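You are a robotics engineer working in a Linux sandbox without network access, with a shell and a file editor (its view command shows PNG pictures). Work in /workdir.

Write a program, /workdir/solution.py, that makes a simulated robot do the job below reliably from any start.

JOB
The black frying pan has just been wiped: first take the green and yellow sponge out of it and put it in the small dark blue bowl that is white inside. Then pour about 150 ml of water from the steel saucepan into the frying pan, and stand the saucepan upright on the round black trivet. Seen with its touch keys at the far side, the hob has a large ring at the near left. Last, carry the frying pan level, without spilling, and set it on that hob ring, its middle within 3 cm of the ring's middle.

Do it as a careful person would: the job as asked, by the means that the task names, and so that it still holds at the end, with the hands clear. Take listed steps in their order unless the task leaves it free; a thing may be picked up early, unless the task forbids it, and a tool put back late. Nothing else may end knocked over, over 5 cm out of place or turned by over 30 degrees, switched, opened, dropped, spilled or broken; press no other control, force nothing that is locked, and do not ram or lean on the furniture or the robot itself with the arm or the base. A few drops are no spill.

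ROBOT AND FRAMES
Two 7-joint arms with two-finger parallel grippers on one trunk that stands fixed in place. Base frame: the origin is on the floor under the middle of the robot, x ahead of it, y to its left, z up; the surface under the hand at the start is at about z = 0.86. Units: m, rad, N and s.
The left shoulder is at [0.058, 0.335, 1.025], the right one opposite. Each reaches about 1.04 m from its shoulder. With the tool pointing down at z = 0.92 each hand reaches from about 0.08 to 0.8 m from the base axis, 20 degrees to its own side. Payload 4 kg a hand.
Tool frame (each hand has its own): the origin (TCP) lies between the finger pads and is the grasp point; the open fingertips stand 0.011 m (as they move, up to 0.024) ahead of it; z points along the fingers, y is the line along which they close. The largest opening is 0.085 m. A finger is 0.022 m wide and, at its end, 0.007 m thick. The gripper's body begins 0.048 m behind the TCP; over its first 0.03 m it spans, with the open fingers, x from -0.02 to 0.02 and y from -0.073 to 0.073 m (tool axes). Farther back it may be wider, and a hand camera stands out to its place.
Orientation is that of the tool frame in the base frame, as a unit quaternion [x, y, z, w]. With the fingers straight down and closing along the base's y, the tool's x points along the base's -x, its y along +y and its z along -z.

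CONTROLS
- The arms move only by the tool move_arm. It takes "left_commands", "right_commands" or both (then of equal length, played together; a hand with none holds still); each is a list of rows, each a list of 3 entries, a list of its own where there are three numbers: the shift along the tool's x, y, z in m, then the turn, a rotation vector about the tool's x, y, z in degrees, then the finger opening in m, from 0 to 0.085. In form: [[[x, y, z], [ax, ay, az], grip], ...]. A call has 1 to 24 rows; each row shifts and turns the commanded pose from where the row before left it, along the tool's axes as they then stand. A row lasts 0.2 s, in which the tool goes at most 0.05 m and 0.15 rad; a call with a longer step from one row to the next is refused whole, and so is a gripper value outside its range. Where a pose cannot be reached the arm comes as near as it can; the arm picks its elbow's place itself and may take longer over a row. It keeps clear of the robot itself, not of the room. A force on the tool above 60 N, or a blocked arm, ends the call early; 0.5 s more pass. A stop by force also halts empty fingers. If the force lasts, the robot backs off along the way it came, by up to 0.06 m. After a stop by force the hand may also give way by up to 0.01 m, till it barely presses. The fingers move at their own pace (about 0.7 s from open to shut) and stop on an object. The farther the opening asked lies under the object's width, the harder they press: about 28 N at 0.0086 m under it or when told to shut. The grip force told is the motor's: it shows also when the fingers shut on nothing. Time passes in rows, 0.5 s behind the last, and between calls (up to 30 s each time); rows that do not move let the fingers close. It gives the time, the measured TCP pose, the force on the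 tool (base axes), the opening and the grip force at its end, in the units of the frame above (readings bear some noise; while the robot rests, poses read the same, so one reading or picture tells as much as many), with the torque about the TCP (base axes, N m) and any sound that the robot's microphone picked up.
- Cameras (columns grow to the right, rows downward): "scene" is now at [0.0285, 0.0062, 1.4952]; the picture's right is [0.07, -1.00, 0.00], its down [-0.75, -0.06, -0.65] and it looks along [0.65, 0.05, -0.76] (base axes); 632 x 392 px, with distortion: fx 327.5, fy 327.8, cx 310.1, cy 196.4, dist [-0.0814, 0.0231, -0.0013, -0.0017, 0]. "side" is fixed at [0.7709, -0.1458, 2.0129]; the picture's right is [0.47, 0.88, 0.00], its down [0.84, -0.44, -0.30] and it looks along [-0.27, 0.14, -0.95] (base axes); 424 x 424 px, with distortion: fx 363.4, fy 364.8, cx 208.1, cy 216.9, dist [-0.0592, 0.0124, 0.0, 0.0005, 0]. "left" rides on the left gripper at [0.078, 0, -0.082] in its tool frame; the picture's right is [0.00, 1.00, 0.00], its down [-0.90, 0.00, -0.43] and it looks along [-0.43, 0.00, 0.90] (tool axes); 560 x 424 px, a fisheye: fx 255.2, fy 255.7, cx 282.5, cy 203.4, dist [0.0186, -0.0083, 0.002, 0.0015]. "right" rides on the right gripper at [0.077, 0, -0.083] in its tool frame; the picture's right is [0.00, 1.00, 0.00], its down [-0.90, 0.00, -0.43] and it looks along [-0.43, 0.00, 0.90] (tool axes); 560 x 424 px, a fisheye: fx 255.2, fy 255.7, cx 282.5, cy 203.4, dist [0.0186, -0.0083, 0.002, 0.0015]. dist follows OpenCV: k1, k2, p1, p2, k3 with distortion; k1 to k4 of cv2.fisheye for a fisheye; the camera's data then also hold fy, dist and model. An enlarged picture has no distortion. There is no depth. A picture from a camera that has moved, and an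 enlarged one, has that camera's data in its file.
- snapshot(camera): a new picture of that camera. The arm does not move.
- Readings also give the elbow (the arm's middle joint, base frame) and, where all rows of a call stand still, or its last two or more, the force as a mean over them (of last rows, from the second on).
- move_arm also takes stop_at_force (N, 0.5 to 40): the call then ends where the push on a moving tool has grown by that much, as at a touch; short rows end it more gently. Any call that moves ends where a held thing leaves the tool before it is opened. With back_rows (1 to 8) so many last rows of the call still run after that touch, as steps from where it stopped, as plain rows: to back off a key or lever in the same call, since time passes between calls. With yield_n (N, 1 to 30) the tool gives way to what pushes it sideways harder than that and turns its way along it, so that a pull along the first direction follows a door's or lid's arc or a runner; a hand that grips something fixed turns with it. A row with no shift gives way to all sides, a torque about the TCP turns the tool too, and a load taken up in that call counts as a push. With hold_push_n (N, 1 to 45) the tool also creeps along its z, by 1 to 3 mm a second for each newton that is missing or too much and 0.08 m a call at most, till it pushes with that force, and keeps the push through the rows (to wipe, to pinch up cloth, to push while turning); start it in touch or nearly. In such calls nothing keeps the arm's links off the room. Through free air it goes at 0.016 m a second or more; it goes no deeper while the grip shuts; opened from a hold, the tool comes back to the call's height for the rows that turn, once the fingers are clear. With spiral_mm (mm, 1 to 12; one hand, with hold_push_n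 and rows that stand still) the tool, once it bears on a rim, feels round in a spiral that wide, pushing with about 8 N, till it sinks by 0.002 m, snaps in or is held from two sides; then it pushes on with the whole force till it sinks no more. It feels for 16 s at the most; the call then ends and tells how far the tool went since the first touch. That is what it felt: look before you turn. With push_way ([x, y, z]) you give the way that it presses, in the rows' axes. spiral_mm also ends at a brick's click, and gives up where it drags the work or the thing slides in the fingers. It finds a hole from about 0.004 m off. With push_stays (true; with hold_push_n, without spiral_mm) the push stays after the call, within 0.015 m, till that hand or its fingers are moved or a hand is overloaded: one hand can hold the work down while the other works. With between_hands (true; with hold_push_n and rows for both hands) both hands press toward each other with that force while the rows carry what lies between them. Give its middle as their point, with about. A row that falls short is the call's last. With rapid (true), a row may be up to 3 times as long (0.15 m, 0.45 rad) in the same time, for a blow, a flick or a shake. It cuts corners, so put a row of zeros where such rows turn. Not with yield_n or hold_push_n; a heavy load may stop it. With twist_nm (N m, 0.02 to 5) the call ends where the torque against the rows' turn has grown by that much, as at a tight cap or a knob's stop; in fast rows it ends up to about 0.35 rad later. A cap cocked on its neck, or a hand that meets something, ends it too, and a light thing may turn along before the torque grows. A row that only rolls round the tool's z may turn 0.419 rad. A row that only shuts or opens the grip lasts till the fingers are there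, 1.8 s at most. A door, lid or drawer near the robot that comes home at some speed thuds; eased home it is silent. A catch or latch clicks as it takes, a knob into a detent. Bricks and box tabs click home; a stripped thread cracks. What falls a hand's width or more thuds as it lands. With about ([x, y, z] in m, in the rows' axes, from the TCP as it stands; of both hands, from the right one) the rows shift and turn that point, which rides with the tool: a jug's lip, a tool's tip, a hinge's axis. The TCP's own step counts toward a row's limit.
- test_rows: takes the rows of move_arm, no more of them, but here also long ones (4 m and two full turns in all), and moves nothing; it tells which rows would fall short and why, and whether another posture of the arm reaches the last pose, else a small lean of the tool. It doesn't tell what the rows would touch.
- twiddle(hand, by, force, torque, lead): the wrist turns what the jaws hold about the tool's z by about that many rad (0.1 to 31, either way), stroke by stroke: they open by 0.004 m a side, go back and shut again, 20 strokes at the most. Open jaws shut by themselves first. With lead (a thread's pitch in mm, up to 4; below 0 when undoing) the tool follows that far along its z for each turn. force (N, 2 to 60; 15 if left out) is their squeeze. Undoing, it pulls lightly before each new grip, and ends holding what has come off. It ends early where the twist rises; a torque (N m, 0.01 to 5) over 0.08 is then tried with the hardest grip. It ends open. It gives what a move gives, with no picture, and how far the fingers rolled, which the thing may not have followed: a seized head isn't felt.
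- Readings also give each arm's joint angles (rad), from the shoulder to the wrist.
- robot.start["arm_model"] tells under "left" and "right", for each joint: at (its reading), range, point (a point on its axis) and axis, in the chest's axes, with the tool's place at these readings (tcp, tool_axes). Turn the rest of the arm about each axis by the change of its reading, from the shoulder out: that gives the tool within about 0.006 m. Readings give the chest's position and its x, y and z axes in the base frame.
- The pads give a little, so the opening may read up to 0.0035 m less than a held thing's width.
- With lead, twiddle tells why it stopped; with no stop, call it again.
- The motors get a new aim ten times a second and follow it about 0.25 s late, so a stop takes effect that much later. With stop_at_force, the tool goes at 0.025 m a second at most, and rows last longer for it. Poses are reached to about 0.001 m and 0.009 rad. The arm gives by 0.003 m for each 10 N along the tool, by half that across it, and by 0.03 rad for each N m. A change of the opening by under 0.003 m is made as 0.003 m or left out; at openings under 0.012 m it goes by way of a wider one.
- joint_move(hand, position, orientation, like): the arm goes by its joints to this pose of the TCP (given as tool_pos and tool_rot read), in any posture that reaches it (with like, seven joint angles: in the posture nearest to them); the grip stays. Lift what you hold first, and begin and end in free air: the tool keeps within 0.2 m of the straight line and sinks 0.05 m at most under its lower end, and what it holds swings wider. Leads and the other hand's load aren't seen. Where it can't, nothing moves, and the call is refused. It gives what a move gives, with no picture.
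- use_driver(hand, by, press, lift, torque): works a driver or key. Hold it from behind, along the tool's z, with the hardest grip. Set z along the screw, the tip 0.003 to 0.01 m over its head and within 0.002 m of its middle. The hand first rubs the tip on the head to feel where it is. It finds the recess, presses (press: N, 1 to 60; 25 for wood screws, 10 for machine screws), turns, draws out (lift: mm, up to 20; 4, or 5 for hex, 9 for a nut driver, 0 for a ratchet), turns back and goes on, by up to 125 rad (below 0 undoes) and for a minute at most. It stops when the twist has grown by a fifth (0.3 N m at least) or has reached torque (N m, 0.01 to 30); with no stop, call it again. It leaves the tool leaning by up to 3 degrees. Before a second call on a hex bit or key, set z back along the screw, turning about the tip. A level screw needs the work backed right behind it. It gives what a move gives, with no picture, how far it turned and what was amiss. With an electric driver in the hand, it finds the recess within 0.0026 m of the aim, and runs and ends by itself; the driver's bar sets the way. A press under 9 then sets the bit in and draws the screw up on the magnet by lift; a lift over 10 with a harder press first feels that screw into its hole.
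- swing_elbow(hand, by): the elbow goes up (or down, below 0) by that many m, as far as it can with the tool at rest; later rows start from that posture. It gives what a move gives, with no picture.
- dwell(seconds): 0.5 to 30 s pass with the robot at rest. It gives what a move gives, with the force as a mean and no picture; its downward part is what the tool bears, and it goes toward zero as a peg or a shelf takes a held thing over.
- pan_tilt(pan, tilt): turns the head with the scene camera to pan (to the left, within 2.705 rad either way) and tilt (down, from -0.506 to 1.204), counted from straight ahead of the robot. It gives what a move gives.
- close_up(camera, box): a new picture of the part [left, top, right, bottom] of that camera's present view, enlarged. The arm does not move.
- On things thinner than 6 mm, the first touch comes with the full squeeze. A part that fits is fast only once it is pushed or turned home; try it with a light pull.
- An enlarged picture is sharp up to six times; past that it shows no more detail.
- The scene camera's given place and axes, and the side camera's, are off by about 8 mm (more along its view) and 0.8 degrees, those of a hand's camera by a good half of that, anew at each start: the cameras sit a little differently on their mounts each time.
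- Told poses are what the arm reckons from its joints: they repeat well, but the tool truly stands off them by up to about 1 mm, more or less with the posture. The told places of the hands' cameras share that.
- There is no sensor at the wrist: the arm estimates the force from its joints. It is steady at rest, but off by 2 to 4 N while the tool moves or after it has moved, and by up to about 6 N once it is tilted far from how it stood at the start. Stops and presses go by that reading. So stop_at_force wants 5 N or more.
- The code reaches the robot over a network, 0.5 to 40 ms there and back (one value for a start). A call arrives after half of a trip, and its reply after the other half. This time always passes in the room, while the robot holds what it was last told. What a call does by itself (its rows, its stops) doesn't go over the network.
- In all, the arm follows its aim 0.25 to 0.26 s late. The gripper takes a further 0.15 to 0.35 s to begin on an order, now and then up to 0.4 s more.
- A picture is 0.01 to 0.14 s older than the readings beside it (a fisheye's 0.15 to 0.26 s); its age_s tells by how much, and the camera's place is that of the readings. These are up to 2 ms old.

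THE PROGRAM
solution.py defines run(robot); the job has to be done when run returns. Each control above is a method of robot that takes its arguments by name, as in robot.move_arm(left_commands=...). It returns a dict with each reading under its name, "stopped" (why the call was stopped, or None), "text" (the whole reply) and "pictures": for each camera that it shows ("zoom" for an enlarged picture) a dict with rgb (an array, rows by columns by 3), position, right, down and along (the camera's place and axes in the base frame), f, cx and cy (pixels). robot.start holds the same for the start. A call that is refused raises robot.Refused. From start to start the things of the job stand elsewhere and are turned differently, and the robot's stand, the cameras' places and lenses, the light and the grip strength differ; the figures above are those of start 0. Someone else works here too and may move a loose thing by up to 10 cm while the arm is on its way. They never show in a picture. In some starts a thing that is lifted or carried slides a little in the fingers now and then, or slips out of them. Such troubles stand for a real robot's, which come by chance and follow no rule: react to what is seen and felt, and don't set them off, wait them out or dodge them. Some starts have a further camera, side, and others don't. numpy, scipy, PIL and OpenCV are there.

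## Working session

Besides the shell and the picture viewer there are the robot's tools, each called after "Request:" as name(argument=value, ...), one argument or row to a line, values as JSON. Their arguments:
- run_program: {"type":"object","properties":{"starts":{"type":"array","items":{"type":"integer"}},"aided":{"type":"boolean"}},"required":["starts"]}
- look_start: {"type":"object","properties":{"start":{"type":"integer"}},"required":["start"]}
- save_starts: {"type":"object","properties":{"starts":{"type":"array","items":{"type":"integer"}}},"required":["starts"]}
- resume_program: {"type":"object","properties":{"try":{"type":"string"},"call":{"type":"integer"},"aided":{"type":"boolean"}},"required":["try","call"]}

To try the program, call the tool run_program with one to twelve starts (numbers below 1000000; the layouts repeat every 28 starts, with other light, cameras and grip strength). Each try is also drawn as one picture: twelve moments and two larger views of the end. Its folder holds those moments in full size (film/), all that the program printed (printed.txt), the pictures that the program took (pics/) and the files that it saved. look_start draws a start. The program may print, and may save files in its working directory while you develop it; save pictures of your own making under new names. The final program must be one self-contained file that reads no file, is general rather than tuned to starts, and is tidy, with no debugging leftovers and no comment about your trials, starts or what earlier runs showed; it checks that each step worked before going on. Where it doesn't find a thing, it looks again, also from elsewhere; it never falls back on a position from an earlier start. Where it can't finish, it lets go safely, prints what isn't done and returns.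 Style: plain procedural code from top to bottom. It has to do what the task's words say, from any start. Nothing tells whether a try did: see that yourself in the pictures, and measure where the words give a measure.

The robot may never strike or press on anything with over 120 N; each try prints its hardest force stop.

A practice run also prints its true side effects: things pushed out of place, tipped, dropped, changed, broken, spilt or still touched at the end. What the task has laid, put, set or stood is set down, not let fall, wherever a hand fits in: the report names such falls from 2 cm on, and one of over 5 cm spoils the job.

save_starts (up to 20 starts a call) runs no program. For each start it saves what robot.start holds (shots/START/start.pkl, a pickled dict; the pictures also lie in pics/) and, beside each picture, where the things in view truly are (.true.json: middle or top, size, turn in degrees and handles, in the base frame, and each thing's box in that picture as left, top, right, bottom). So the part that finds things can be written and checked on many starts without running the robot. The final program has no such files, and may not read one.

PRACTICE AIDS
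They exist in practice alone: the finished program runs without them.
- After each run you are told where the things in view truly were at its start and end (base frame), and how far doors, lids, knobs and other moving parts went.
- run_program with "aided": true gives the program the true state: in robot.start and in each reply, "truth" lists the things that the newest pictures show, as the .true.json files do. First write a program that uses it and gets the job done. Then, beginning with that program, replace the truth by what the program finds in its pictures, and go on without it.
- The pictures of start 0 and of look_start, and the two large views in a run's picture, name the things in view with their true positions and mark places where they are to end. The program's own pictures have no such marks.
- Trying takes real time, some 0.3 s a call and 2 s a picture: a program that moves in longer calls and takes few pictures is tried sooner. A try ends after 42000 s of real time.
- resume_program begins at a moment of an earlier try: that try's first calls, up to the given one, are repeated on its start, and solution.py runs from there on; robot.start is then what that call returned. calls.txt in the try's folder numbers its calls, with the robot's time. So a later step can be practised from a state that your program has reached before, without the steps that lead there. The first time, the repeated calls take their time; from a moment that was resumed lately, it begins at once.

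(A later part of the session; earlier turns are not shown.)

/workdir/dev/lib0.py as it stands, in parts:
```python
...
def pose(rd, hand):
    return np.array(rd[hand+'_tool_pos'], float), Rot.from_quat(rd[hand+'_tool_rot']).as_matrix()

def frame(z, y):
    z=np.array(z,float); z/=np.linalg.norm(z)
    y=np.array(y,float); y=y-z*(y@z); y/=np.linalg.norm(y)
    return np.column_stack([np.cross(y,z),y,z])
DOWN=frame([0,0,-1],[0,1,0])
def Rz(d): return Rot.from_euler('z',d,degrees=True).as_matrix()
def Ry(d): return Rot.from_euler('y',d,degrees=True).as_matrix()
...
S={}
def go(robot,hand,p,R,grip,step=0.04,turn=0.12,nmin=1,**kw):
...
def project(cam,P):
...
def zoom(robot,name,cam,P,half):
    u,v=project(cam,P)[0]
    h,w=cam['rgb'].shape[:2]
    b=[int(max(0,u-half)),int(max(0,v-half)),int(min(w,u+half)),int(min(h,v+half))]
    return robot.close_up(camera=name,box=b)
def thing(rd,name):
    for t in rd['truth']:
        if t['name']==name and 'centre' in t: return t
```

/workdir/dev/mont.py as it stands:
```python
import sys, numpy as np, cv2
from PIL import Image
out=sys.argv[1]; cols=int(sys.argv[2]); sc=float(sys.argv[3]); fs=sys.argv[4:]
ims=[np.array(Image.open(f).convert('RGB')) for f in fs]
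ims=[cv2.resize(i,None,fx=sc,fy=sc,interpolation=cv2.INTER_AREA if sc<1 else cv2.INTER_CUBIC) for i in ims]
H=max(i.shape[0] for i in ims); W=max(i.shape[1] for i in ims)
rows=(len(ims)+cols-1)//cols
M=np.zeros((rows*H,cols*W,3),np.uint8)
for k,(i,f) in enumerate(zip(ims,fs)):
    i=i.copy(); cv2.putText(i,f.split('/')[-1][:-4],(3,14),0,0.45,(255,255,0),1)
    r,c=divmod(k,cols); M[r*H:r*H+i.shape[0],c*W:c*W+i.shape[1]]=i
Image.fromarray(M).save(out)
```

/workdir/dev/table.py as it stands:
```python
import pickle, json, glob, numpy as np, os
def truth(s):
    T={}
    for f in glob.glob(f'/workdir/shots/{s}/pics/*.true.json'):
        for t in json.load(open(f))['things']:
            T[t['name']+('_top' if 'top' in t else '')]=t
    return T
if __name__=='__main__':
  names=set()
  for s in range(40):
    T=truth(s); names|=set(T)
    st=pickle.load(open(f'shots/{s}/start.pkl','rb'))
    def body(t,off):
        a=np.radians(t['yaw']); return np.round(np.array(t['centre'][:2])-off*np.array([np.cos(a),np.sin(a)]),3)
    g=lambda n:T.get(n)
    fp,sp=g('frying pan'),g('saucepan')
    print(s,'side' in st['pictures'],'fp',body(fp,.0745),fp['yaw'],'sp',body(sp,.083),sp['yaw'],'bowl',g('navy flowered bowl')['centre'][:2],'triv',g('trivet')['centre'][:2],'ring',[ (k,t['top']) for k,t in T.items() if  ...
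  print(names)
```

```bash
cd /workdir; grep -v "^\[" runs/004_start0/printed.txt | head -8; cat > dev/kin.py <<'E'
def arm_model(start, hand):
    m=start['arm_model'][hand]
    c=np.array(start['chest position']); A=np.array(start['chest axes']).T
    ax=np.array(m['axis'])@A.T
    U,_,V=np.linalg.svd(A@np.array(m['tool_axes']).T)
    return dict(at=np.array(m['at']),lo=np.array(m['range'])[:,0],hi=np.array(m['range'])[:,1],
                point=np.array(m['point'])@A.T+c,axis=ax/np.linalg.norm(ax,axis=1,keepdims=True),tcp=A@np.array(m['tcp'])+c,R=U@V)
def fk(m,q):
    Rs=Rot.from_rotvec(m['axis']*(q-m['at'])[:,None]).as_matrix()
    R=np.eye(3);t=np.zeros(3);P=np.empty((7,3));A=np.empty((7,3))
    for i in range(7):
        P[i]=R@m['point'][i]+t; A[i]=R@m['axis'][i]
        R=R@Rs[i]; t=P[i]-R@m['point'][i]
    p=R@m['tcp']+t
    return p,R@m['R'],np.vstack([np.cross(A,p-P).T,A.T]),P
def ik(m,q,p,R,iters=60,centre=0.3):
    q=np.array(q,float)
    for it in range(iters):
        p0,R0,J,_=fk(m,q)
        e=np.r_[p-p0,0.3*Rot.from_matrix(R@R0.T).as_rotvec()]; J[3:]*=0.3
        Ji=J.T@np.linalg.inv(J@J.T+1e-4*np.eye(6))
        g=np.maximum(0,m['lo']+0.5-q)-np.maximum(0,q-m['hi']+0.5)
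        dq=Ji@e+centre*(g-Ji@(J@g))
        s=np.abs(dq).max()
        if s<2e-3 and np.linalg.norm(e)<1e-3: break
        q=np.clip(q+dq*min(1,0.4/s),m['lo'],m['hi'])
    return q,np.linalg.norm(e)
def margin(m,q): return np.minimum(q-m['lo'],m['hi']-q).min()
E
cat > dev/k1.py <<'E'
exec(open('/workdir/dev/lib0.py').read()); exec(open('/workdir/dev/kin.py').read())
np.set_printoptions(precision=3,suppress=True,linewidth=150)
st=pickle.load(open('/workdir/shots/0/start.pkl','rb'))
M={h:arm_model(st,h) for h in('left','right')}
print(fk(M['left'],np.array([-0.784, 0.339, -1.306, 1.963, 0.846, 0.745, 2.171]))[:2],Rot.from_quat([-0.001, 0.965, -0.001, 0.261]).as_matrix())
print(fk(M['right'],np.array([1.421, -0.291, 1.016, 2.499, 1.592, 0.473, 1.415]))[:2])
for h in M:
    p,R,J,P=fk(M[h],np.zeros(7)); print(h,p,R,P,J[3:].T,sep='\n')
for h,p in (('right',[0.59,-0.35,0.945]),('left',[0.656,0.24,0.915])):
  for yaw in range(-180,180,30):
    best=[]
    for q7 in (-2,0,2):
        q0=M[h]['at'].copy(); q0[6]=q7
        q,e=ik(M[h],q0,np.array(p),Rz(yaw)@DOWN)
        if e<1e-3: best.append(q)
    print(h,yaw,best[0] if best else None)
E
python3 dev/k1.py
```

```text
 [-1.  0.  0.]
 [-0.  0. -1.]]
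right t 3.8 at [ 0.4924 -0.2745  1.1055] err [-0.0976  0.0755  0.0555] [  0.08  -0.25 -35.64] F [-0.2, -1.1, 0.4] M [0.16, -0.01, -0.1] w 0.0605 0.1
right t 4.5 at [ 0.4931 -0.2749  1.1014] err [-0.0969  0.0751  0.1564] [  0.08  -0.25 -35.08] F [0.1, 0.0, 0.4] M [0.11, 0.17, -0.17] w 0.0605 0.1
   mean right [0.08, -0.03, 0.41] [0.09, 0.16, -0.16] [0.493, -0.2748, 1.1015] [-0.461, 0.887, -0.001, 0.002] 0.0605
right t 8.8 at [ 0.4934 -0.2746  1.0987] err [-0.0966  0.0754  0.1537] [  0.08  -0.25 -34.56] F [-0.2, -1.5, 0.8] M [0.18, 0.08, -0.08] w 0.0 22.6
   mean right [-0.1, -1.44, 0.8] [0.19, 0.1, -0.06] [0.4934, -0.2746, 1.0987] [-0.465, 0.885, -0.001, 0.002] 0.0
right t 12.0 at [ 0.4946 -0.2755  1.0969] err [-0.0954  0.0745  0.0769] [  0.08  -0.25 -34.56] F [1.6, 0.2, 0.1] M [-0.15, 0.39, 0.1] w 0.0 22.9
(array([0.521, 0.25 , 1.02 ]), array([[-0.864, -0.   ,  0.504],
       [-0.001,  1.   , -0.002],
       [-0.504, -0.002, -0.864]])) [[-0.864 -0.001  0.504]
 [-0.002  1.    -0.001]
 [-0.504 -0.002 -0.864]]
(array([ 0.451, -0.299,  1.   ]), array([[-0.706,  0.006,  0.708],
       [ 0.008,  1.   , -0.001],
       [-0.708,  0.006, -0.706]]))
left
[0.06  0.329 2.07 ]
[[-1.  0. -0.]
 [-0. -1.  0.]
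 [-0.  0.  1.]]
[[0.06  0.33  0.896]
 [0.06  0.335 1.025]
 [0.06  0.342 1.235]
 [0.06  0.335 1.446]
 [0.06  0.329 1.654]
 [0.06  0.329 1.76 ]
 [0.06  0.329 1.928]]
[[ 0.  0. -1.]
 [ 0.  1.  0.]
 [-0. -0.  1.]
 [ 0.  1. -0.]
 [-0.  0.  1.]
 [-0.  1. -0.]
 [-0.  0.  1.]]
right
[ 0.06  -0.329  2.069]
[[-1. -0. -0.]
 [ 0. -1. -0.]
 [-0. -0.  1.]]
[[ 0.06  -0.33   0.896]
 [ 0.06  -0.335  1.025]
 [ 0.06  -0.342  1.235]
 [ 0.06  -0.336  1.446]
 [ 0.06  -0.329  1.654]
 [ 0.06  -0.329  1.76 ]
 [ 0.06  -0.329  1.927]]
[[ 0.  0.  1.]
 [-0.  1.  0.]
 [-0.  0. -1.]
 [-0.  1.  0.]
 [ 0.  0. -1.]
 [-0.  1.  0.]
 [ 0.  0. -1.]]
right -180 [-0.031  0.602  0.016  1.351 -0.01   1.188  0.047]
right -150 [-0.075  0.605 -0.061  1.348  0.037  1.19   0.535]
right -120 [-0.118  0.61  -0.135  1.346  0.083  1.192  1.023]
right -90 [-0.159  0.616 -0.209  1.344  0.129  1.195  1.511]
right -60 [-0.04   0.603  0.     1.349 -0.     1.189  2.134]
right -30 [ 0.611  1.057  1.587  1.38  -1.067  1.678 -2.865]
right 0 [ 0.495  0.767  1.031  1.375 -0.654  1.36  -2.601]
right 30 [ 0.138  0.609  0.308  1.358 -0.187  1.202 -2.432]
right 60 [ 0.119  0.607  0.275  1.357 -0.167  1.2   -1.925]
right 90 [ 0.099  0.605  0.241  1.356 -0.147  1.197 -1.417]
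right 120 [ 0.059  0.603  0.172  1.354 -0.104  1.194 -0.926]
right 150 [ 0.016  0.6    0.095  1.354 -0.058  1.19  -0.44 ]
left -180 [-0.249  1.026 -1.079  1.044  0.859  1.482 -0.622]
left -150 [-0.227  0.99  -0.981  1.046  0.776  1.443 -1.108]
left -120 [-0.2    0.956 -0.879  1.047  0.691  1.407 -1.59 ]
left -90 [-0.169  0.925 -0.776  1.049  0.607  1.376 -2.07 ]
left -60 [-0.131  0.895 -0.666  1.052  0.517  1.347 -2.545]
left -30 [ 0.285  0.808  0.301  1.078 -0.225  1.286 -2.628]
left 0 [ 0.625  1.05   1.277  1.098 -0.98   1.574 -2.746]
left 30 [-0.271  1.074 -1.198  1.043  0.96   1.534  1.953]
left 60 [-0.253  1.033 -1.097  1.044  0.874  1.489  1.465]
left 90 [-0.281  1.107 -1.275  1.042  1.027  1.572  0.88 ]
left 120 [-0.281  1.106 -1.275  1.042  1.026  1.571  0.357]
left 150 [-0.268  1.066 -1.179  1.043  0.944  1.525 -0.135]
```

```bash
cd /workdir; cat >> dev/kin.py <<'E'
def jmove(robot,hand,p,R,q0=None):
    m=arm_model(robot.start,hand); p=np.array(p,float)
    best=None
    for q7 in (-2,0,2):
        q=np.array([0,0.6,0,1.35,0,1.2,q7]) if q0 is None else np.array(q0)
        q,e=ik(m,q,p,R)
        sc=e*1000-min(margin(m,q),0.6)+0.1*abs(q[2])
        if best is None or sc<best[0]: best=(sc,q)
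    S['rd']=rd=robot.joint_move(hand=hand,position=p.tolist(),orientation=Rot.from_matrix(R).as_quat().tolist(),like=best[1].tolist())
    print('jmove',hand,rd['time_s'],rd[hand+'_tool_pos'],rd[hand+'_joint angles'],np.round(best[1],2),rd['stopped'])
    return rd
def st(rd,n):
    t=thing(rd,n); print('   ',n,t and {k:t[k] for k in t if k not in('name','box','size')})
def mean(robot,hand,s=2):
    rd=robot.dwell(seconds=s); print('   mean',hand,rd[hand+'_mean force'],rd[hand+'_moment'],rd[hand+'_tool_pos'],rd[hand+'_tool_rot'],rd[hand+'_width']); S['rd']=rd; return rd
E
cat > dev/e2.py <<'E'
def run(robot):
    S['rd']=robot.start
    R=Rz(-90)@DOWN
    jmove(robot,'right',[0.59,-0.35,1.05],R)
    robot.snapshot(camera='right')
    go(robot,'right',[0.59,-0.35,0.945],R,0.06,step=0.02)
    mean(robot,'right')
    robot.snapshot(camera='right')
    go(robot,'right',[0.59,-0.35,0.945],R,0.0,nmin=5)
    mean(robot,'right')
    go(robot,'right',[0.59,-0.35,1.02],R,0.0,step=0.008)
    for i in range(2): mean(robot,'right')
    rd=robot.snapshot(camera='scene'); st(rd,'saucepan')
    zoom(robot,'scene',rd['pictures']['scene'],[0.59,-0.28,0.98],70)
    robot.snapshot(camera='right')
    a=np.radians(70); u=np.array([np.cos(a),np.sin(a),0]); c=np.array([0.596,0.075,0])
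    R=Rz(70)@DOWN
    g=c+0.175*u
    jmove(robot,'left',g+[0,0,1.05],R)
    robot.snapshot(camera='left')
    go(robot,'left',g+[0,0,0.915],R,0.06,step=0.02)
    mean(robot,'left')
    robot.snapshot(camera='left')
    go(robot,'left',g+[0,0,0.915],R,0.0,nmin=5)
    mean(robot,'left')
    go(robot,'left',g+[0,0,0.98],R,0.0,step=0.008)
    for i in range(2): mean(robot,'left')
    rd=robot.snapshot(camera='scene'); st(rd,'frying pan'); st(rd,'saucepan')
    zoom(robot,'scene',rd['pictures']['scene'],[0.62,0.145,0.96],70)
    robot.snapshot(camera='left')
E
cat dev/lib0.py dev/kin.py dev/e2.py > solution.py
```

```text
(no output)
```

Request:
run_program(
  starts=[0],
  aided=true,
)

```text
start 0: the program ran to its end; ended at 40 s after 26 calls; force stops 0; side effects: pan is still touched; saucepan is still touched; picture: runs/005_start0/film.png
truly, at the start (base frame, m): sponge middle [0.596, 0.074, 0.886]; navy flowered bowl middle [0.939, 0.106, 0.89], turned 13.0 degrees; saucepan middle [0.59, -0.303, 0.909], turned -90.0 degrees; frying pan middle [0.621, 0.145, 0.903], turned 70.0 degrees; trivet top [0.331, -0.236, 0.878], turned -46.0 degrees; hob back right ring top [0.398, 0.37, 0.866], turned 90.0 degrees; trivet middle [0.331, -0.236, 0.869], turned -46.0 degrees
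truly, at the end (base frame, m): sponge middle [0.59, 0.061, 0.9]; navy flowered bowl middle [0.939, 0.106, 0.89], turned 13.0 degrees; saucepan middle [0.591, -0.32, 0.965], turned -90.0 degrees; frying pan middle [0.623, 0.151, 0.94], turned 70.0 degrees; trivet top [0.331, -0.236, 0.878], turned -46.0 degrees; hob back right ring top [0.398, 0.37, 0.866], turned 90.0 degrees; hob one zone key middle [0.764, 0.232, 0.866], slid to -0.0 (shut 0.0, open 0.002); hob two zone key middle [0.764, 0.272, 0.866], slid to -0.0 (shut 0.0, open 0.002); hob plus key middle [0.764, 0.172, 0.866], slid to -0.0 (shut 0.0, open 0.002); hob three zone key middle [0.764, 0.312, 0.866], slid to -0.0 (shut 0.0, open 0.002); hob minus key middle [0.764, 0.132, 0.866], slid to -0.0 (shut 0.0, open 0.002); hob four zone key middle [0.764, 0.352, 0.866], slid to -0.0 (shut 0.0, open 0.002); hob power key middle [0.764, 0.092, 0.866], slid to -0.0 (shut 0.0, open 0.002); meat pie middle [0.448, -0.472, 0.881], turned 90.0 degrees; trivet middle [0.331, -0.236, 0.869], turned -46.0 degrees; fork middle [0.75, -0.615, 0.866], turned 90.0 degrees
truly, parts that move: hob one zone key slides from 0 (shut) to 2 (open) mm: -0 at the start, -0 to -0 on the way, -0 at the end; hob two zone key slides from 0 (shut) to 2 (open) mm: -0 at the start, -0 to -0 on the way, -0 at the end; hob plus key slides from 0 (shut) to 2 (open) mm: -0 at the start, -0 to -0 on the way, -0 at the end; hob three zone key slides from 0 (shut) to 2 (open) mm: -0 at the start, -0 to -0 on the way, -0 at the end; hob minus key slides from 0 (shut) to 2 (open) mm: -0 at the start, -0 to -0 on the way, -0 at the end; hob four zone key slides from 0 (shut) to 2 (open) mm: -0 at the start, -0 to -0 on the way, -0 at the end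; hob power key slides from 0 (shut) to 2 (open) mm: -0 at the start, -0 to -0 on the way, -0 at the end
jmove right 4.0 [0.5906, -0.3502, 1.0505] [-0.227, 0.569, -0.363, 1.101, 0.195, 1.499, 1.473] [-0.23  0.57 -0.37  1.1   0.2   1.5   1.47] None
right t 5.7 at [ 0.5891 -0.3492  0.9444] err [-0.0009  0.0008 -0.0006] [ 0.32  0.16 -0.16] F [0.0, -0.8, 0.9] M [0.31, 0.08, -0.02] w 0.0605 0.1
   mean right [0.02, -1.04, 1.31] [0.35, 0.1, 0.0] [0.5891, -0.3493, 0.9444] [0.707, 0.707, 0.001, -0.003] 0.0605
right t 10.3 at [ 0.59   -0.3497  0.9451] err [0.     0.0003 0.0001] [-0.    0.16  0.4 ] F [-1.9, -0.4, 1.1] M [0.21, -0.17, 0.09] w 0.0196 28.1
   mean right [-2.16, -0.65, 1.64] [0.2, -0.18, 0.1] [0.5901, -0.3497, 0.9451] [0.705, 0.71, -0.001, -0.001] 0.0196
right t 15.3 at [ 0.5903 -0.3497  1.0205] err [0.0003 0.0003 0.0005] [-0.08 -0.24  0.16] F [0.2, 0.0, -5.2] M [0.04, 0.2, -0.01] w 0.0196 28.1
   mean right [-0.02, -0.44, -4.53] [0.08, 0.18, -0.02] [0.5902, -0.35, 1.0202] [0.707, 0.707, 0.001, 0.001] 0.0196
   mean right [-0.02, -0.62, -4.33] [0.1, 0.19, -0.04] [0.5902, -0.35, 1.0202] [0.707, 0.707, 0.001, 0.001] 0.0196
    saucepan {'centre': [0.591, -0.32, 0.965], 'yaw': -90.0, 'tilt': 22, 'foot_top_z': [0.855, 1.074], 'handles': [[0.59, -0.408, 1.039]]}
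jmove left 23.9 [0.6564, 0.2389, 1.0497] [0.019, 0.796, -0.407, 0.696, 0.288, 1.691, 1.642] [ 0.02  0.79 -0.38  0.71  0.27  1.68  1.65] None
left t 25.9 at [0.6558 0.2392 0.9158] err [-0.0001 -0.0002  0.0008] [-0.19 -0.13  0.05] F [2.2, -0.5, 1.1] M [0.37, 0.21, 0.09] w 0.0605 0.1
   mean left [2.21, -0.42, 0.55] [0.35, 0.2, 0.07] [0.6559, 0.2392, 0.9159] [-0.574, 0.819, -0.004, -0.001] 0.0605
left t 29.9 at [0.6558 0.2394 0.9149] err [-0.0001 -0.     -0.0001] [ 0.23 -0.12  0.05] F [0.8, -0.3, 2.3] M [0.23, 0.13, 0.01] w 0.0224 27.7
   mean left [0.26, -0.27, 2.58] [0.1, -0.27, -0.07] [0.6558, 0.2393, 0.9148] [-0.574, 0.819, 0.001, 0.002] 0.0224
left t 34.7 at [0.6558 0.2389 0.9796] err [-0.0001 -0.0005 -0.0004] [ 0.32 -0.06  0.05] F [0.1, -0.6, -4.3] M [0.13, 0.02, -0.15] w 0.0224 27.7
   mean left [-0.06, -0.65, -4.34] [0.09, -0.01, -0.18] [0.6559, 0.2389, 0.9795] [-0.574, 0.819, 0.001, 0.002] 0.0224
   mean left [-0.15, -0.88, -4.41] [0.08, 0.01, -0.18] [0.6559, 0.2389, 0.9795] [-0.574, 0.819, 0.001, 0.002] 0.0224
    frying pan {'centre': [0.623, 0.151, 0.94], 'yaw': 70.0, 'tilt': 14, 'foot_top_z': [0.858, 1.023], 'handles': [[0.667, 0.27, 0.991]]}
    saucepan {'centre': [0.591, -0.32, 0.965], 'yaw': -90.0, 'tilt': 22, 'foot_top_z': [0.855, 1.074], 'handles': [[0.591, -0.408, 1.039]]}
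```

```bash
cd /workdir/runs/005_start0/pics; ls *.png; python3 /workdir/dev/mont.py /workdir/dev/m.png 3 0.8 $(ls *.png | grep -v ^000 | grep -v scene)
```

```text
000_left.png
000_right.png
000_scene.png
000_side.png
002_right.png
006_right.png
014_scene.png
015_zoom.png
016_right.png
018_left.png
022_left.png
030_scene.png
031_zoom.png
032_left.png
```

View /workdir/dev/m.png

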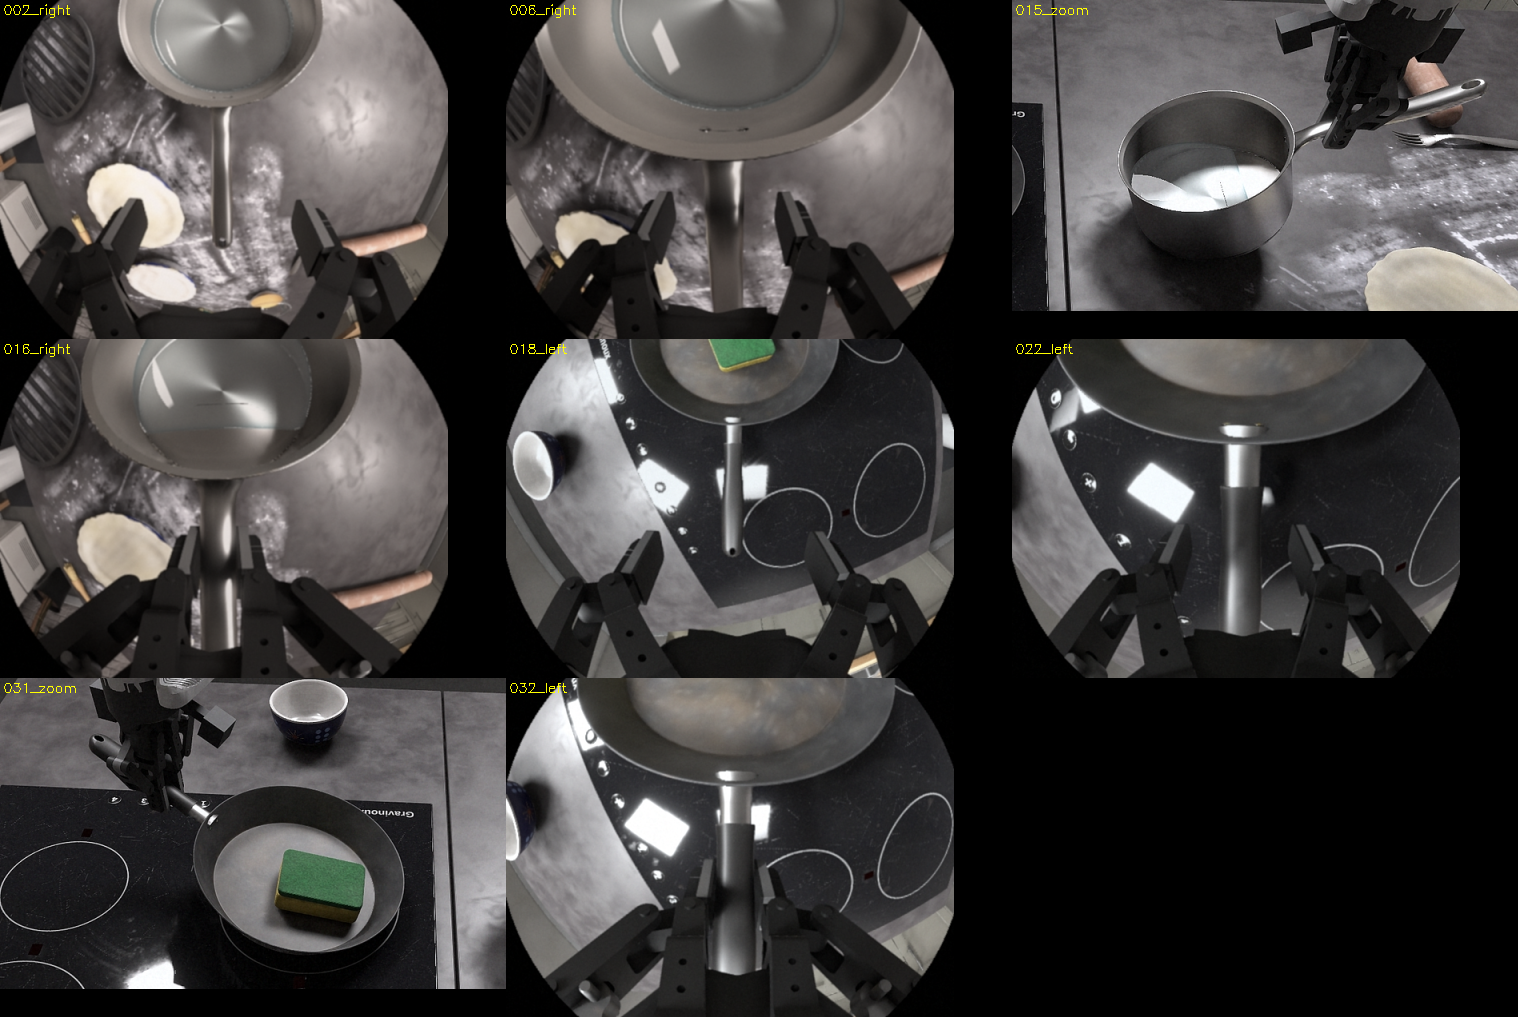

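```bash
cd /workdir; cat > dev/e3.py <<'E'
def look(robot,name,P,hand=None):
    rd=robot.snapshot(camera='scene'); st(rd,name)
    zoom(robot,'scene',rd['pictures']['scene'],P,60)
    if hand: robot.snapshot(camera=hand)
def run(robot):
    S['rd']=robot.start
    c=np.array([0.59,-0.22,0]); a=-50
    u=Rz(a)@[1,0,0]
    R=frame([0,0,-1],-u)
    g=c+0.082*u
    jmove(robot,'right',g+[0,0,1.05],R)
    go(robot,'right',g+[0,0,0.932],R,0.04,step=0.02)
    mean(robot,'right')
    go(robot,'right',g+[0,0,0.932],R,0.0,nmin=5)
    mean(robot,'right')
    look(robot,'saucepan',g+[0,0.03,0.93],'right')
    go(robot,'right',g+[0,0,1.0],R,0.0,step=0.008)
    mean(robot,'right')
    look(robot,'saucepan',g+[0,0.03,1.0],'right')
    mean(robot,'right',10)
    st(robot.snapshot(camera='scene'),'saucepan')
    c=np.array([0.596,0.075,0]); u=Rz(105)@[1,0,0]
    z=-np.cos(np.radians(30))*np.array([0,0,1])-np.sin(np.radians(30))*u
    R=frame(z,u)
    g=c+0.108*u+[0,0,0.897]
    jmove(robot,'left',g-0.12*z,R)
    go(robot,'left',g,R,0.04,step=0.02,stop_at_force=10)
    mean(robot,'left')
    go(robot,'left',g,R,0.0,nmin=5)
    mean(robot,'left')
    look(robot,'frying pan',g,'left')
    go(robot,'left',g+[0,0,0.06],R,0.0,step=0.008)
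    mean(robot,'left')
    look(robot,'frying pan',g+[0,0,0.04],'left')
    mean(robot,'left',10)
    rd=robot.snapshot(camera='scene'); st(rd,'frying pan'); st(rd,'saucepan')
E
cat dev/lib0.py dev/kin.py dev/e3.py > solution.py
```

```text
(no output)
```

Request:
run_program(
  starts=[0],
  aided=true,
)

```text
start 0: the program ran to its end; ended at 70 s after 30 calls; force stops 0; side effects: pan is still touched; saucepan is still touched; picture: runs/006_start0/film.png
truly, at the start (base frame, m): sponge middle [0.596, 0.074, 0.886]; navy flowered bowl middle [0.939, 0.106, 0.89], turned 13.0 degrees; saucepan middle [0.59, -0.303, 0.909], turned -90.0 degrees; frying pan middle [0.621, 0.145, 0.903], turned 70.0 degrees; trivet top [0.331, -0.236, 0.878], turned -46.0 degrees; hob back right ring top [0.398, 0.37, 0.866], turned 90.0 degrees; trivet middle [0.331, -0.236, 0.869], turned -46.0 degrees
truly, at the end (base frame, m): sponge middle [0.596, 0.073, 0.944]; navy flowered bowl middle [0.939, 0.106, 0.89], turned 13.0 degrees; saucepan middle [0.592, -0.306, 0.975], turned -87.0 degrees; frying pan middle [0.621, 0.144, 0.962], turned 71.0 degrees; trivet top [0.331, -0.236, 0.878], turned -46.0 degrees; hob back right ring top [0.398, 0.37, 0.866], turned 90.0 degrees; hob plus key middle [0.764, 0.172, 0.866], slid to -0.0 (shut 0.0, open 0.002); hob minus key middle [0.764, 0.132, 0.866], slid to -0.0 (shut 0.0, open 0.002); hob one zone key middle [0.764, 0.232, 0.866], slid to -0.0 (shut 0.0, open 0.002); hob power key middle [0.764, 0.092, 0.866], slid to -0.0 (shut 0.0, open 0.002); hob two zone key middle [0.764, 0.272, 0.866], slid to -0.0 (shut 0.0, open 0.002); hob three zone key middle [0.764, 0.312, 0.866], slid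 to -0.0 (shut 0.0, open 0.002); hob four zone key middle [0.764, 0.352, 0.866], slid to -0.0 (shut 0.0, open 0.002); meat pie middle [0.448, -0.472, 0.881], turned 90.0 degrees; trivet middle [0.331, -0.236, 0.869], turned -46.0 degrees; fork middle [0.75, -0.615, 0.866], turned 90.0 degrees
truly, parts that move: hob power key slides from 0 (shut) to 2 (open) mm: -0 at the start, -0 to -0 on the way, -0 at the end; hob minus key slides from 0 (shut) to 2 (open) mm: -0 at the start, -0 to -0 on the way, -0 at the end; hob one zone key slides from 0 (shut) to 2 (open) mm: -0 at the start, -0 to -0 on the way, -0 at the end; hob two zone key slides from 0 (shut) to 2 (open) mm: -0 at the start, -0 to -0 on the way, -0 at the end; hob plus key slides from 0 (shut) to 2 (open) mm: -0 at the start, -0 to -0 on the way, -0 at the end; hob three zone key slides from 0 (shut) to 2 (open) mm: -0 at the start, -0 to -0 on the way, -0 at the end; hob four zone key slides from 0 (shut) to 2 (open) mm: -0 at the start, -0 to -0 on the way, -0 at the end
006 27.0
   mean right [2.92, -0.6, 1.0] [0.68, 0.68, -0.43] [0.6433, -0.2823, 0.932] [-0.338, 0.941, 0.009, -0.003] 0.006
    saucepan {'centre': [0.59, -0.303, 0.909], 'yaw': -89.0, 'tilt': 0, 'foot_top_z': [0.86, 0.959], 'handles': [[0.592, -0.412, 0.946]]}
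right t 26.6 at [ 0.642  -0.2824  1.0009] err [-0.0007  0.0004  0.0009] [-1.18 -0.79  0.39] F [-0.3, -0.8, -10.6] M [-0.57, -0.49, 0.04] w 0.0056 26.7
   mean right [0.21, -1.52, -9.64] [-0.39, -0.41, 0.04] [0.642, -0.2829, 1.0007] [-0.345, 0.938, -0.012, 0.003] 0.0056
    saucepan {'centre': [0.592, -0.306, 0.975], 'yaw': -87.0, 'tilt': 5, 'foot_top_z': [0.911, 1.039], 'handles': [[0.594, -0.413, 1.018]]}
   mean right [0.19, -1.52, -9.61] [-0.4, -0.4, 0.02] [0.642, -0.2829, 1.0007] [-0.345, 0.938, -0.012, 0.003] 0.0056
    saucepan {'centre': [0.592, -0.306, 0.975], 'yaw': -87.0, 'tilt': 5, 'foot_top_z': [0.911, 1.039], 'handles': [[0.594, -0.413, 1.018]]}
jmove left 42.4 [0.5526, 0.2372, 1.001] [-0.801, 0.735, -1.208, 1.573, 0.257, 1.002, 2.567] [-0.8   0.73 -1.2   1.58  0.24  1.    2.58] None
left t 47.7 at [0.5683 0.1798 0.8981] err [0.0003 0.0005 0.0011] [-0.07  0.05  0.34] F [1.5, 2.2, 3.6] M [0.02, 0.13, -0.31] w 0.04 0.8
   mean left [1.66, 2.05, 3.56] [0.04, 0.13, -0.31] [0.5683, 0.1798, 0.8981] [-0.129, 0.957, -0.257, 0.034] 0.04
left t 51.8 at [0.5685 0.1789 0.8964] err [ 0.0005 -0.0004 -0.0006] [-0.03 -0.01 -0.37] F [-0.2, 0.7, 1.6] M [0.18, -0.2, -0.26] w 0.004 25.0
   mean left [-0.3, 0.72, 1.55] [0.19, -0.23, -0.24] [0.5685, 0.1789, 0.8964] [-0.123, 0.958, -0.257, 0.033] 0.004
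    frying pan {'centre': [0.622, 0.143, 0.903], 'yaw': 70.0, 'tilt': 0, 'foot_top_z': [0.866, 0.939], 'handles': [[0.668, 0.27, 0.92]]}
left t 56.8 at [0.5668 0.1798 0.9563] err [-0.0012  0.0005 -0.0007] [-0.16 -0.13  0.14] F [1.9, -1.3, -5.4] M [0.64, 0.29, -0.34] w 0.004 25.1
   mean left [2.08, -1.35, -5.5] [0.62, 0.29, -0.34] [0.567, 0.1796, 0.9565] [-0.126, 0.957, -0.257, 0.036] 0.004
    frying pan {'centre': [0.621, 0.144, 0.962], 'yaw': 71.0, 'tilt': 1, 'foot_top_z': [0.92, 1.004], 'handles': [[0.666, 0.271, 0.982]]}
   mean left [2.04, -1.43, -5.48] [0.63, 0.28, -0.34] [0.567, 0.1796, 0.9565] [-0.126, 0.957, -0.257, 0.036] 0.004
    frying pan {'centre': [0.621, 0.144, 0.962], 'yaw': 71.0, 'tilt': 1, 'foot_top_z': [0.92, 1.004], 'handles': [[0.666, 0.271, 0.982]]}
    saucepan {'centre': [0.592, -0.306, 0.975], 'yaw': -87.0, 'tilt': 5, 'foot_top_z': [0.911, 1.039], 'handles': [[0.594, -0.413, 1.018]]}
```

```bash
cd /workdir/runs/006_start0/; head -5 printed.txt; cd pics; python3 /workdir/dev/mont.py /workdir/dev/m.png 2 1 $(ls *zoom.png)
```

```text
jmove right 15.3 [0.6424, -0.2824, 1.0502] [0.138, 0.698, 0.147, 0.836, -0.096, 1.616, -2.473] [ 0.12  0.7   0.11  0.84 -0.07  1.61 -2.48] None
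right t 17.0 at [ 0.6433 -0.2836  0.9319] err [ 0.0006 -0.0008 -0.0001] [ 0.22  0.08 -0.12] F [0.8, -0.7, 0.2] M [0.19, 0.17, 0.09] w 0.04 0.1
   mean right [0.63, -0.7, -0.12] [0.21, 0.11, 0.1] [0.6432, -0.2833, 0.9316] [-0.341, 0.94, 0.002, 0.0] 0.04
right t 21.7 at [ 0.6435 -0.2821  0.9321] err [0.0008 0.0007 0.0001] [ 0.85  0.68 -0.48] F [1.9, -1.0, 1.3] M [1.11, 0.49, -0.38] w 0.006 27.0
   mean right [2.92, -0.6, 1.0] [0.68, 0.68, -0.43] [0.6433, -0.2823, 0.932] [-0.338, 0.941, 0.009, -0.003] 0.006
```

View /workdir/dev/m.png

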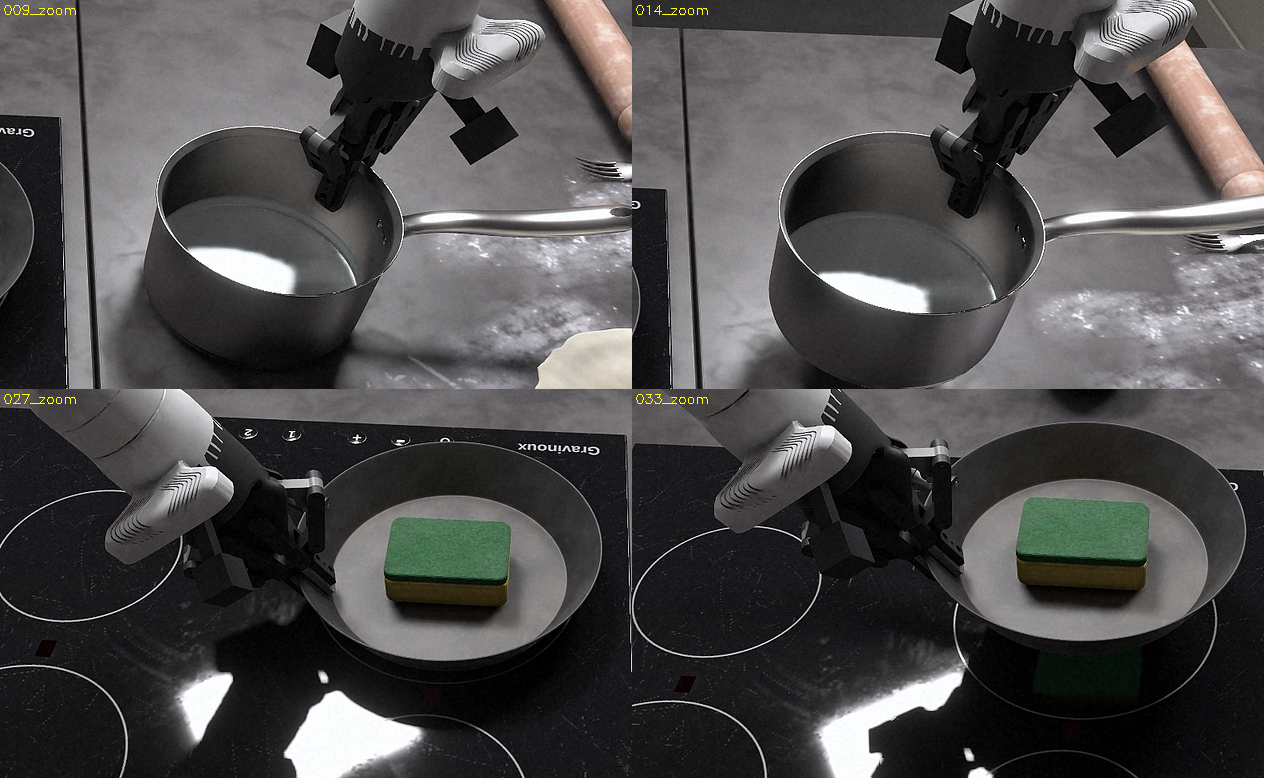

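```bash
cd /workdir; cat > dev/geo.py <<'E'
import sys; sys.path.insert(0,'/workdir/dev')
exec(open('/workdir/dev/lib0.py').read())
from table import truth
from PIL import Image
import matplotlib
E
cat > dev/geo.py <<'E'
import sys; sys.path.insert(0,'/workdir/dev')
exec(open('/workdir/dev/lib0.py').read())
from table import truth
from PIL import Image
def centres(T):
    def body(t,off):
        a=np.radians(t['yaw']); return np.array(t['centre'][:2])-off*np.array([np.cos(a),np.sin(a)])
    return dict(fp=body(T['frying pan'],.0745),sp=body(T['saucepan'],.083),bowl=np.array(T['navy flowered bowl']['centre'][:2]),triv=np.array(T['trivet']['centre'][:2]),ring=np.array(T['hob back right ring_top']['top'][:2]))
if __name__=='__main__':
  rs=np.arange(0.02,0.135,0.001); zs=np.arange(0.86,0.97,0.002); al=np.linspace(0,2*np.pi,90,endpoint=False)
  acc={k:np.zeros((len(zs),len(rs))) for k in('fp','sp','bowl','triv','ring')}
  for s in range(40):
    st=pickle.load(open(f'/workdir/shots/{s}/start.pkl','rb')); C=centres(truth(s))
    for cn in('left','right','scene','side'):
        cam=st['pictures'][cn]; g=cv2.GaussianBlur(np.log(cam['rgb'].astype(np.float32).mean(2)+15),(0,0),0.7)
        for k,c in C.items():
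            Z,R_,A=np.meshgrid(zs,rs,al,indexing='ij')
            P=np.stack([c[0]+R_*np.cos(A),c[1]+R_*np.sin(A),Z],-1)
            uv=project(cam,P).astype(np.float32).reshape(-1,len(al),2)
            I=cv2.remap(g,uv[...,0],uv[...,1],cv2.INTER_LINEAR,borderMode=cv2.BORDER_REPLICATE).reshape(Z.shape)
            gr=np.gradient(I,axis=1)/0.001; gt=(np.roll(I,1,2)-np.roll(I,-1,2))/(2*R_*(al[1]))
            acc[k]+=((gr**2-gt**2)/(gr**2+gt**2+15**2)).mean(2)
  ims=[]
  for k,a in acc.items():
    a=a/160
    pk=(a==cv2.dilate(a,np.ones((7,7))))
    print(k,[(round(rs[j],3),round(zs[i],3),round(a[i,j],3)) for i,j in sorted(zip(*np.nonzero(pk)),key=lambda t:-a[t])[:5]])
    ims.append(cv2.resize(np.clip(a[::-1]/a.max(),0,1)*255,None,fx=4,fy=4).astype(np.uint8))
  Image.fromarray(np.vstack(ims)).save('/workdir/dev/m.png')
E
time python3 dev/geo.py | sed 's/np.float64//g'
```

```text
fp [((0.095), (0.868), (0.51)), ((0.119), (0.906), (0.483)), ((0.057), (0.876), (0.298)), ((0.123), (0.86), (0.279)), ((0.041), (0.968), (0.067))]
sp [((0.086), (0.948), (0.381)), ((0.087), (0.874), (0.256)), ((0.134), (0.912), (0.141)), ((0.134), (0.904), (0.14)), ((0.13), (0.86), (0.133))]
bowl [((0.054), (0.918), (0.296)), ((0.044), (0.86), (0.207)), ((0.123), (0.89), (0.087)), ((0.107), (0.882), (0.085)), ((0.134), (0.892), (0.079))]
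triv [((0.087), (0.874), (0.508)), ((0.105), (0.938), (0.177)), ((0.113), (0.932), (0.172)), ((0.119), (0.926), (0.171)), ((0.123), (0.944), (0.162))]
ring [((0.089), (0.866), (0.593)), ((0.134), (0.876), (0.202)), ((0.134), (0.94), (0.128)), ((0.134), (0.964), (0.116)), ((0.02), (0.942), (0.073))]
real	0m51.175s
user	0m47.062s
sys	0m5.189s
```

```bash
cd /workdir; cat > dev/e4.py <<'E'
UP=np.array([0,0,1.])
def U(a): return Rz(a)@[1.,0,0]
def glide(robot,hand,f,grip,n,**kw):
    """f(s)->(p,R), eased"""
    p0,R0=S[hand]; rows=[]
    for i in range(1,n+1):
        s=i/n; s=s*s*(3-2*s); p,R=f(s)
        rows.append([(R0.T@(p-p0)).tolist(),Rot.from_matrix(R0.T@R).as_rotvec(degrees=True).tolist(),grip]); p0,R0=p,R
    S[hand]=(p0,R0)
    S['rd']=rd=robot.move_arm(**{hand+'_commands':rows},**kw)
    p1,R1=pose(rd,hand)
    if kw.get('quiet') is None: print(hand,rd['time_s'],rd['stopped'],p1,'err',np.round(p1-p0,4),np.round(np.degrees(Rot.from_matrix(R1@R0.T).as_rotvec()),2),rd[hand+'_wrist_force'],rd[hand+'_width'],rd[hand+'_joint angles'])
    return rd
def line(robot,hand,p,R,grip,n,**kw):
    p0,R0=S[hand]; rv=Rot.from_matrix(R0.T@R).as_rotvec(); p=np.array(p,float)
    return glide(robot,hand,lambda s:(p0+s*(p-p0),R0@Rot.from_rotvec(s*rv).as_matrix()),grip,n,**kw)
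def jm(robot,hand,p,R):
    rd=jmove(robot,hand,p,R); S[hand]=pose(rd,hand)
def look(robot,name,P,hand=None,half=60):
    rd=robot.snapshot(camera='scene'); st(rd,name)
    zoom(robot,'scene',rd['pictures']['scene'],P,half)
    if hand: robot.snapshot(camera=hand)
def run(robot):
    S['rd']=robot.start
    for h in('left','right'): S[h]=pose(robot.start,h)
    fp=np.array([0.596,0.075,0]); bowl=np.array([0.939,0.106,0])
    line(robot,'right',[0.4,-0.35,1.15],DOWN,0.085,12)
    R=Rz(180+90)@DOWN  # camera at +y
    g=fp+[0,0.015,0.893]
    jm(robot,'left',g+[0,0,0.13],R)
    robot.snapshot(camera='left')
    line(robot,'left',g,R,0.085,12)
    line(robot,'left',g,R,0.048,4); print(S['rd']['left_grasp_force'])
    line(robot,'left',g+[0,0,0.13],R,0.048,12)
    look(robot,'sponge',g+[0,0,0.13],'left')
    az=np.degrees(np.arctan2(bowl[1]-0.335,bowl[0]-0.058)); b=55
    R=Rz(az+180)@Ry(b)@DOWN
    t=bowl+0.012*U(az)+[0,0,0.935]
    line(robot,'left',t+[0,0,0.1]-0.03*U(az),R,0.048,24)
    robot.snapshot(camera='left')
    line(robot,'left',t+[0,0,0.03],R,0.048,10)
    look(robot,'sponge',t,'left',40)
    line(robot,'left',t,R,0.048,8)
    look(robot,'sponge',t,'left',40)
    line(robot,'left',t,R,0.075,4)
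    line(robot,'left',t-0.08*R[:,2]+[0,0,0.03],R,0.075,10)
    look(robot,'sponge',t,'left',40)
    # frying pan
    u=U(105); z=-np.cos(np.radians(32))*UP-np.sin(np.radians(32))*u
    Rf=frame(z,u); gf=fp+0.113*u+[0,0,0.899]
    jm(robot,'left',gf-0.12*z,Rf)
    line(robot,'left',gf,Rf,0.035,12)
    line(robot,'left',gf,Rf,0.0,5)
    line(robot,'left',gf+[0,0,0.015],Rf,0.0,8)
    look(robot,'frying pan',gf)
    # saucepan
    c=np.array([0.59,-0.22,0.86]); phi=-55
    G=(np.array([0.082,0,0.068]),frame([0,0,-1],[1,0,0]))
    def tool(c,Ro): return c+Ro@G[0],Ro@G[1]
    g,R=tool(c,Rz(phi))
    jm(robot,'right',g+[0,0,0.13],R)
    robot.snapshot(camera='right')
    line(robot,'right',g,R,0.04,12)
    line(robot,'right',g,R,0.0,5)
    line(robot,'right',g+[0,0,0.1],R,0.0,20)
    look(robot,'saucepan',g+[0,0,0.1])
    mean(robot,'right')
    for i in range(3): line(robot,'right',*S['right'],0.0,2)
    LIP=np.array([-0.089,0,0.09]); phi=20
    def pour(th):
        Ro=Rz(phi)@Ry(-th); lip=fp+[0,-0.015,0.94+0.09*np.cos(np.radians(th))]
        return tool(lip-Ro@LIP,Ro)
    line(robot,'right',*pour(0),0.0,24)
    mean(robot,'right'); mean(robot,'left')
    glide(robot,'right',lambda s:pour(25*s),0.0,20)
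    f0=mean(robot,'left')['left_mean force'][2]
    look(robot,'saucepan',fp+[0,0,1.0],'right',90)
    th=25; n=0
    while th<80:
        glide(robot,'right',lambda s:pour(th+2*s),0.0,3); th+=2
        out=[]
        for i in range(3):
            rd=robot.dwell(seconds=1); out.append((f0-rd['left_mean force'][2])*102)
        print('th',th,np.round(out),rd['left_mean force'],rd['left_moment'],rd['right_mean force'],rd.get('sound'))
        if out[-1]>20: look(robot,'saucepan',fp+[0,0,1.0],None,90)
        if out[-1]>135: break
    glide(robot,'right',lambda s:pour(th*(1-s)),0.0,24)
    mean(robot,'right'); print((f0-mean(robot,'left')['left_mean force'][2])*102)
    look(robot,'frying pan',fp+[0,0,0.9],'left')
    t=np.array([0.331,-0.236,0.878]); g,R=tool(t,Rz(-20))
    line(robot,'right',g+[0,0,0.06],R,0.0,24)
    line(robot,'right',g-[0,0,0.003],R,0.0,12,stop_at_force=14)
    line(robot,'right',*S['right'],0.04,5)
    line(robot,'right',g+[0,0,0.15],R,0.04,12)
    look(robot,'saucepan',t,'right')
    d=np.array([0.398,0.37,0])-fp
    line(robot,'left',gf+d+[0,0,0.02],Rf,0.0,24)
    look(robot,'frying pan',gf+d)
    line(robot,'left',gf+d-[0,0,0.002],Rf,0.0,8,stop_at_force=12)
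    line(robot,'left',*S['left'],0.035,5)
    line(robot,'left',gf+d-0.12*z,Rf,0.035,12)
    look(robot,'frying pan',gf+d)
E
cat dev/lib0.py dev/kin.py dev/e4.py > solution.py
```

```text
(no output)
```

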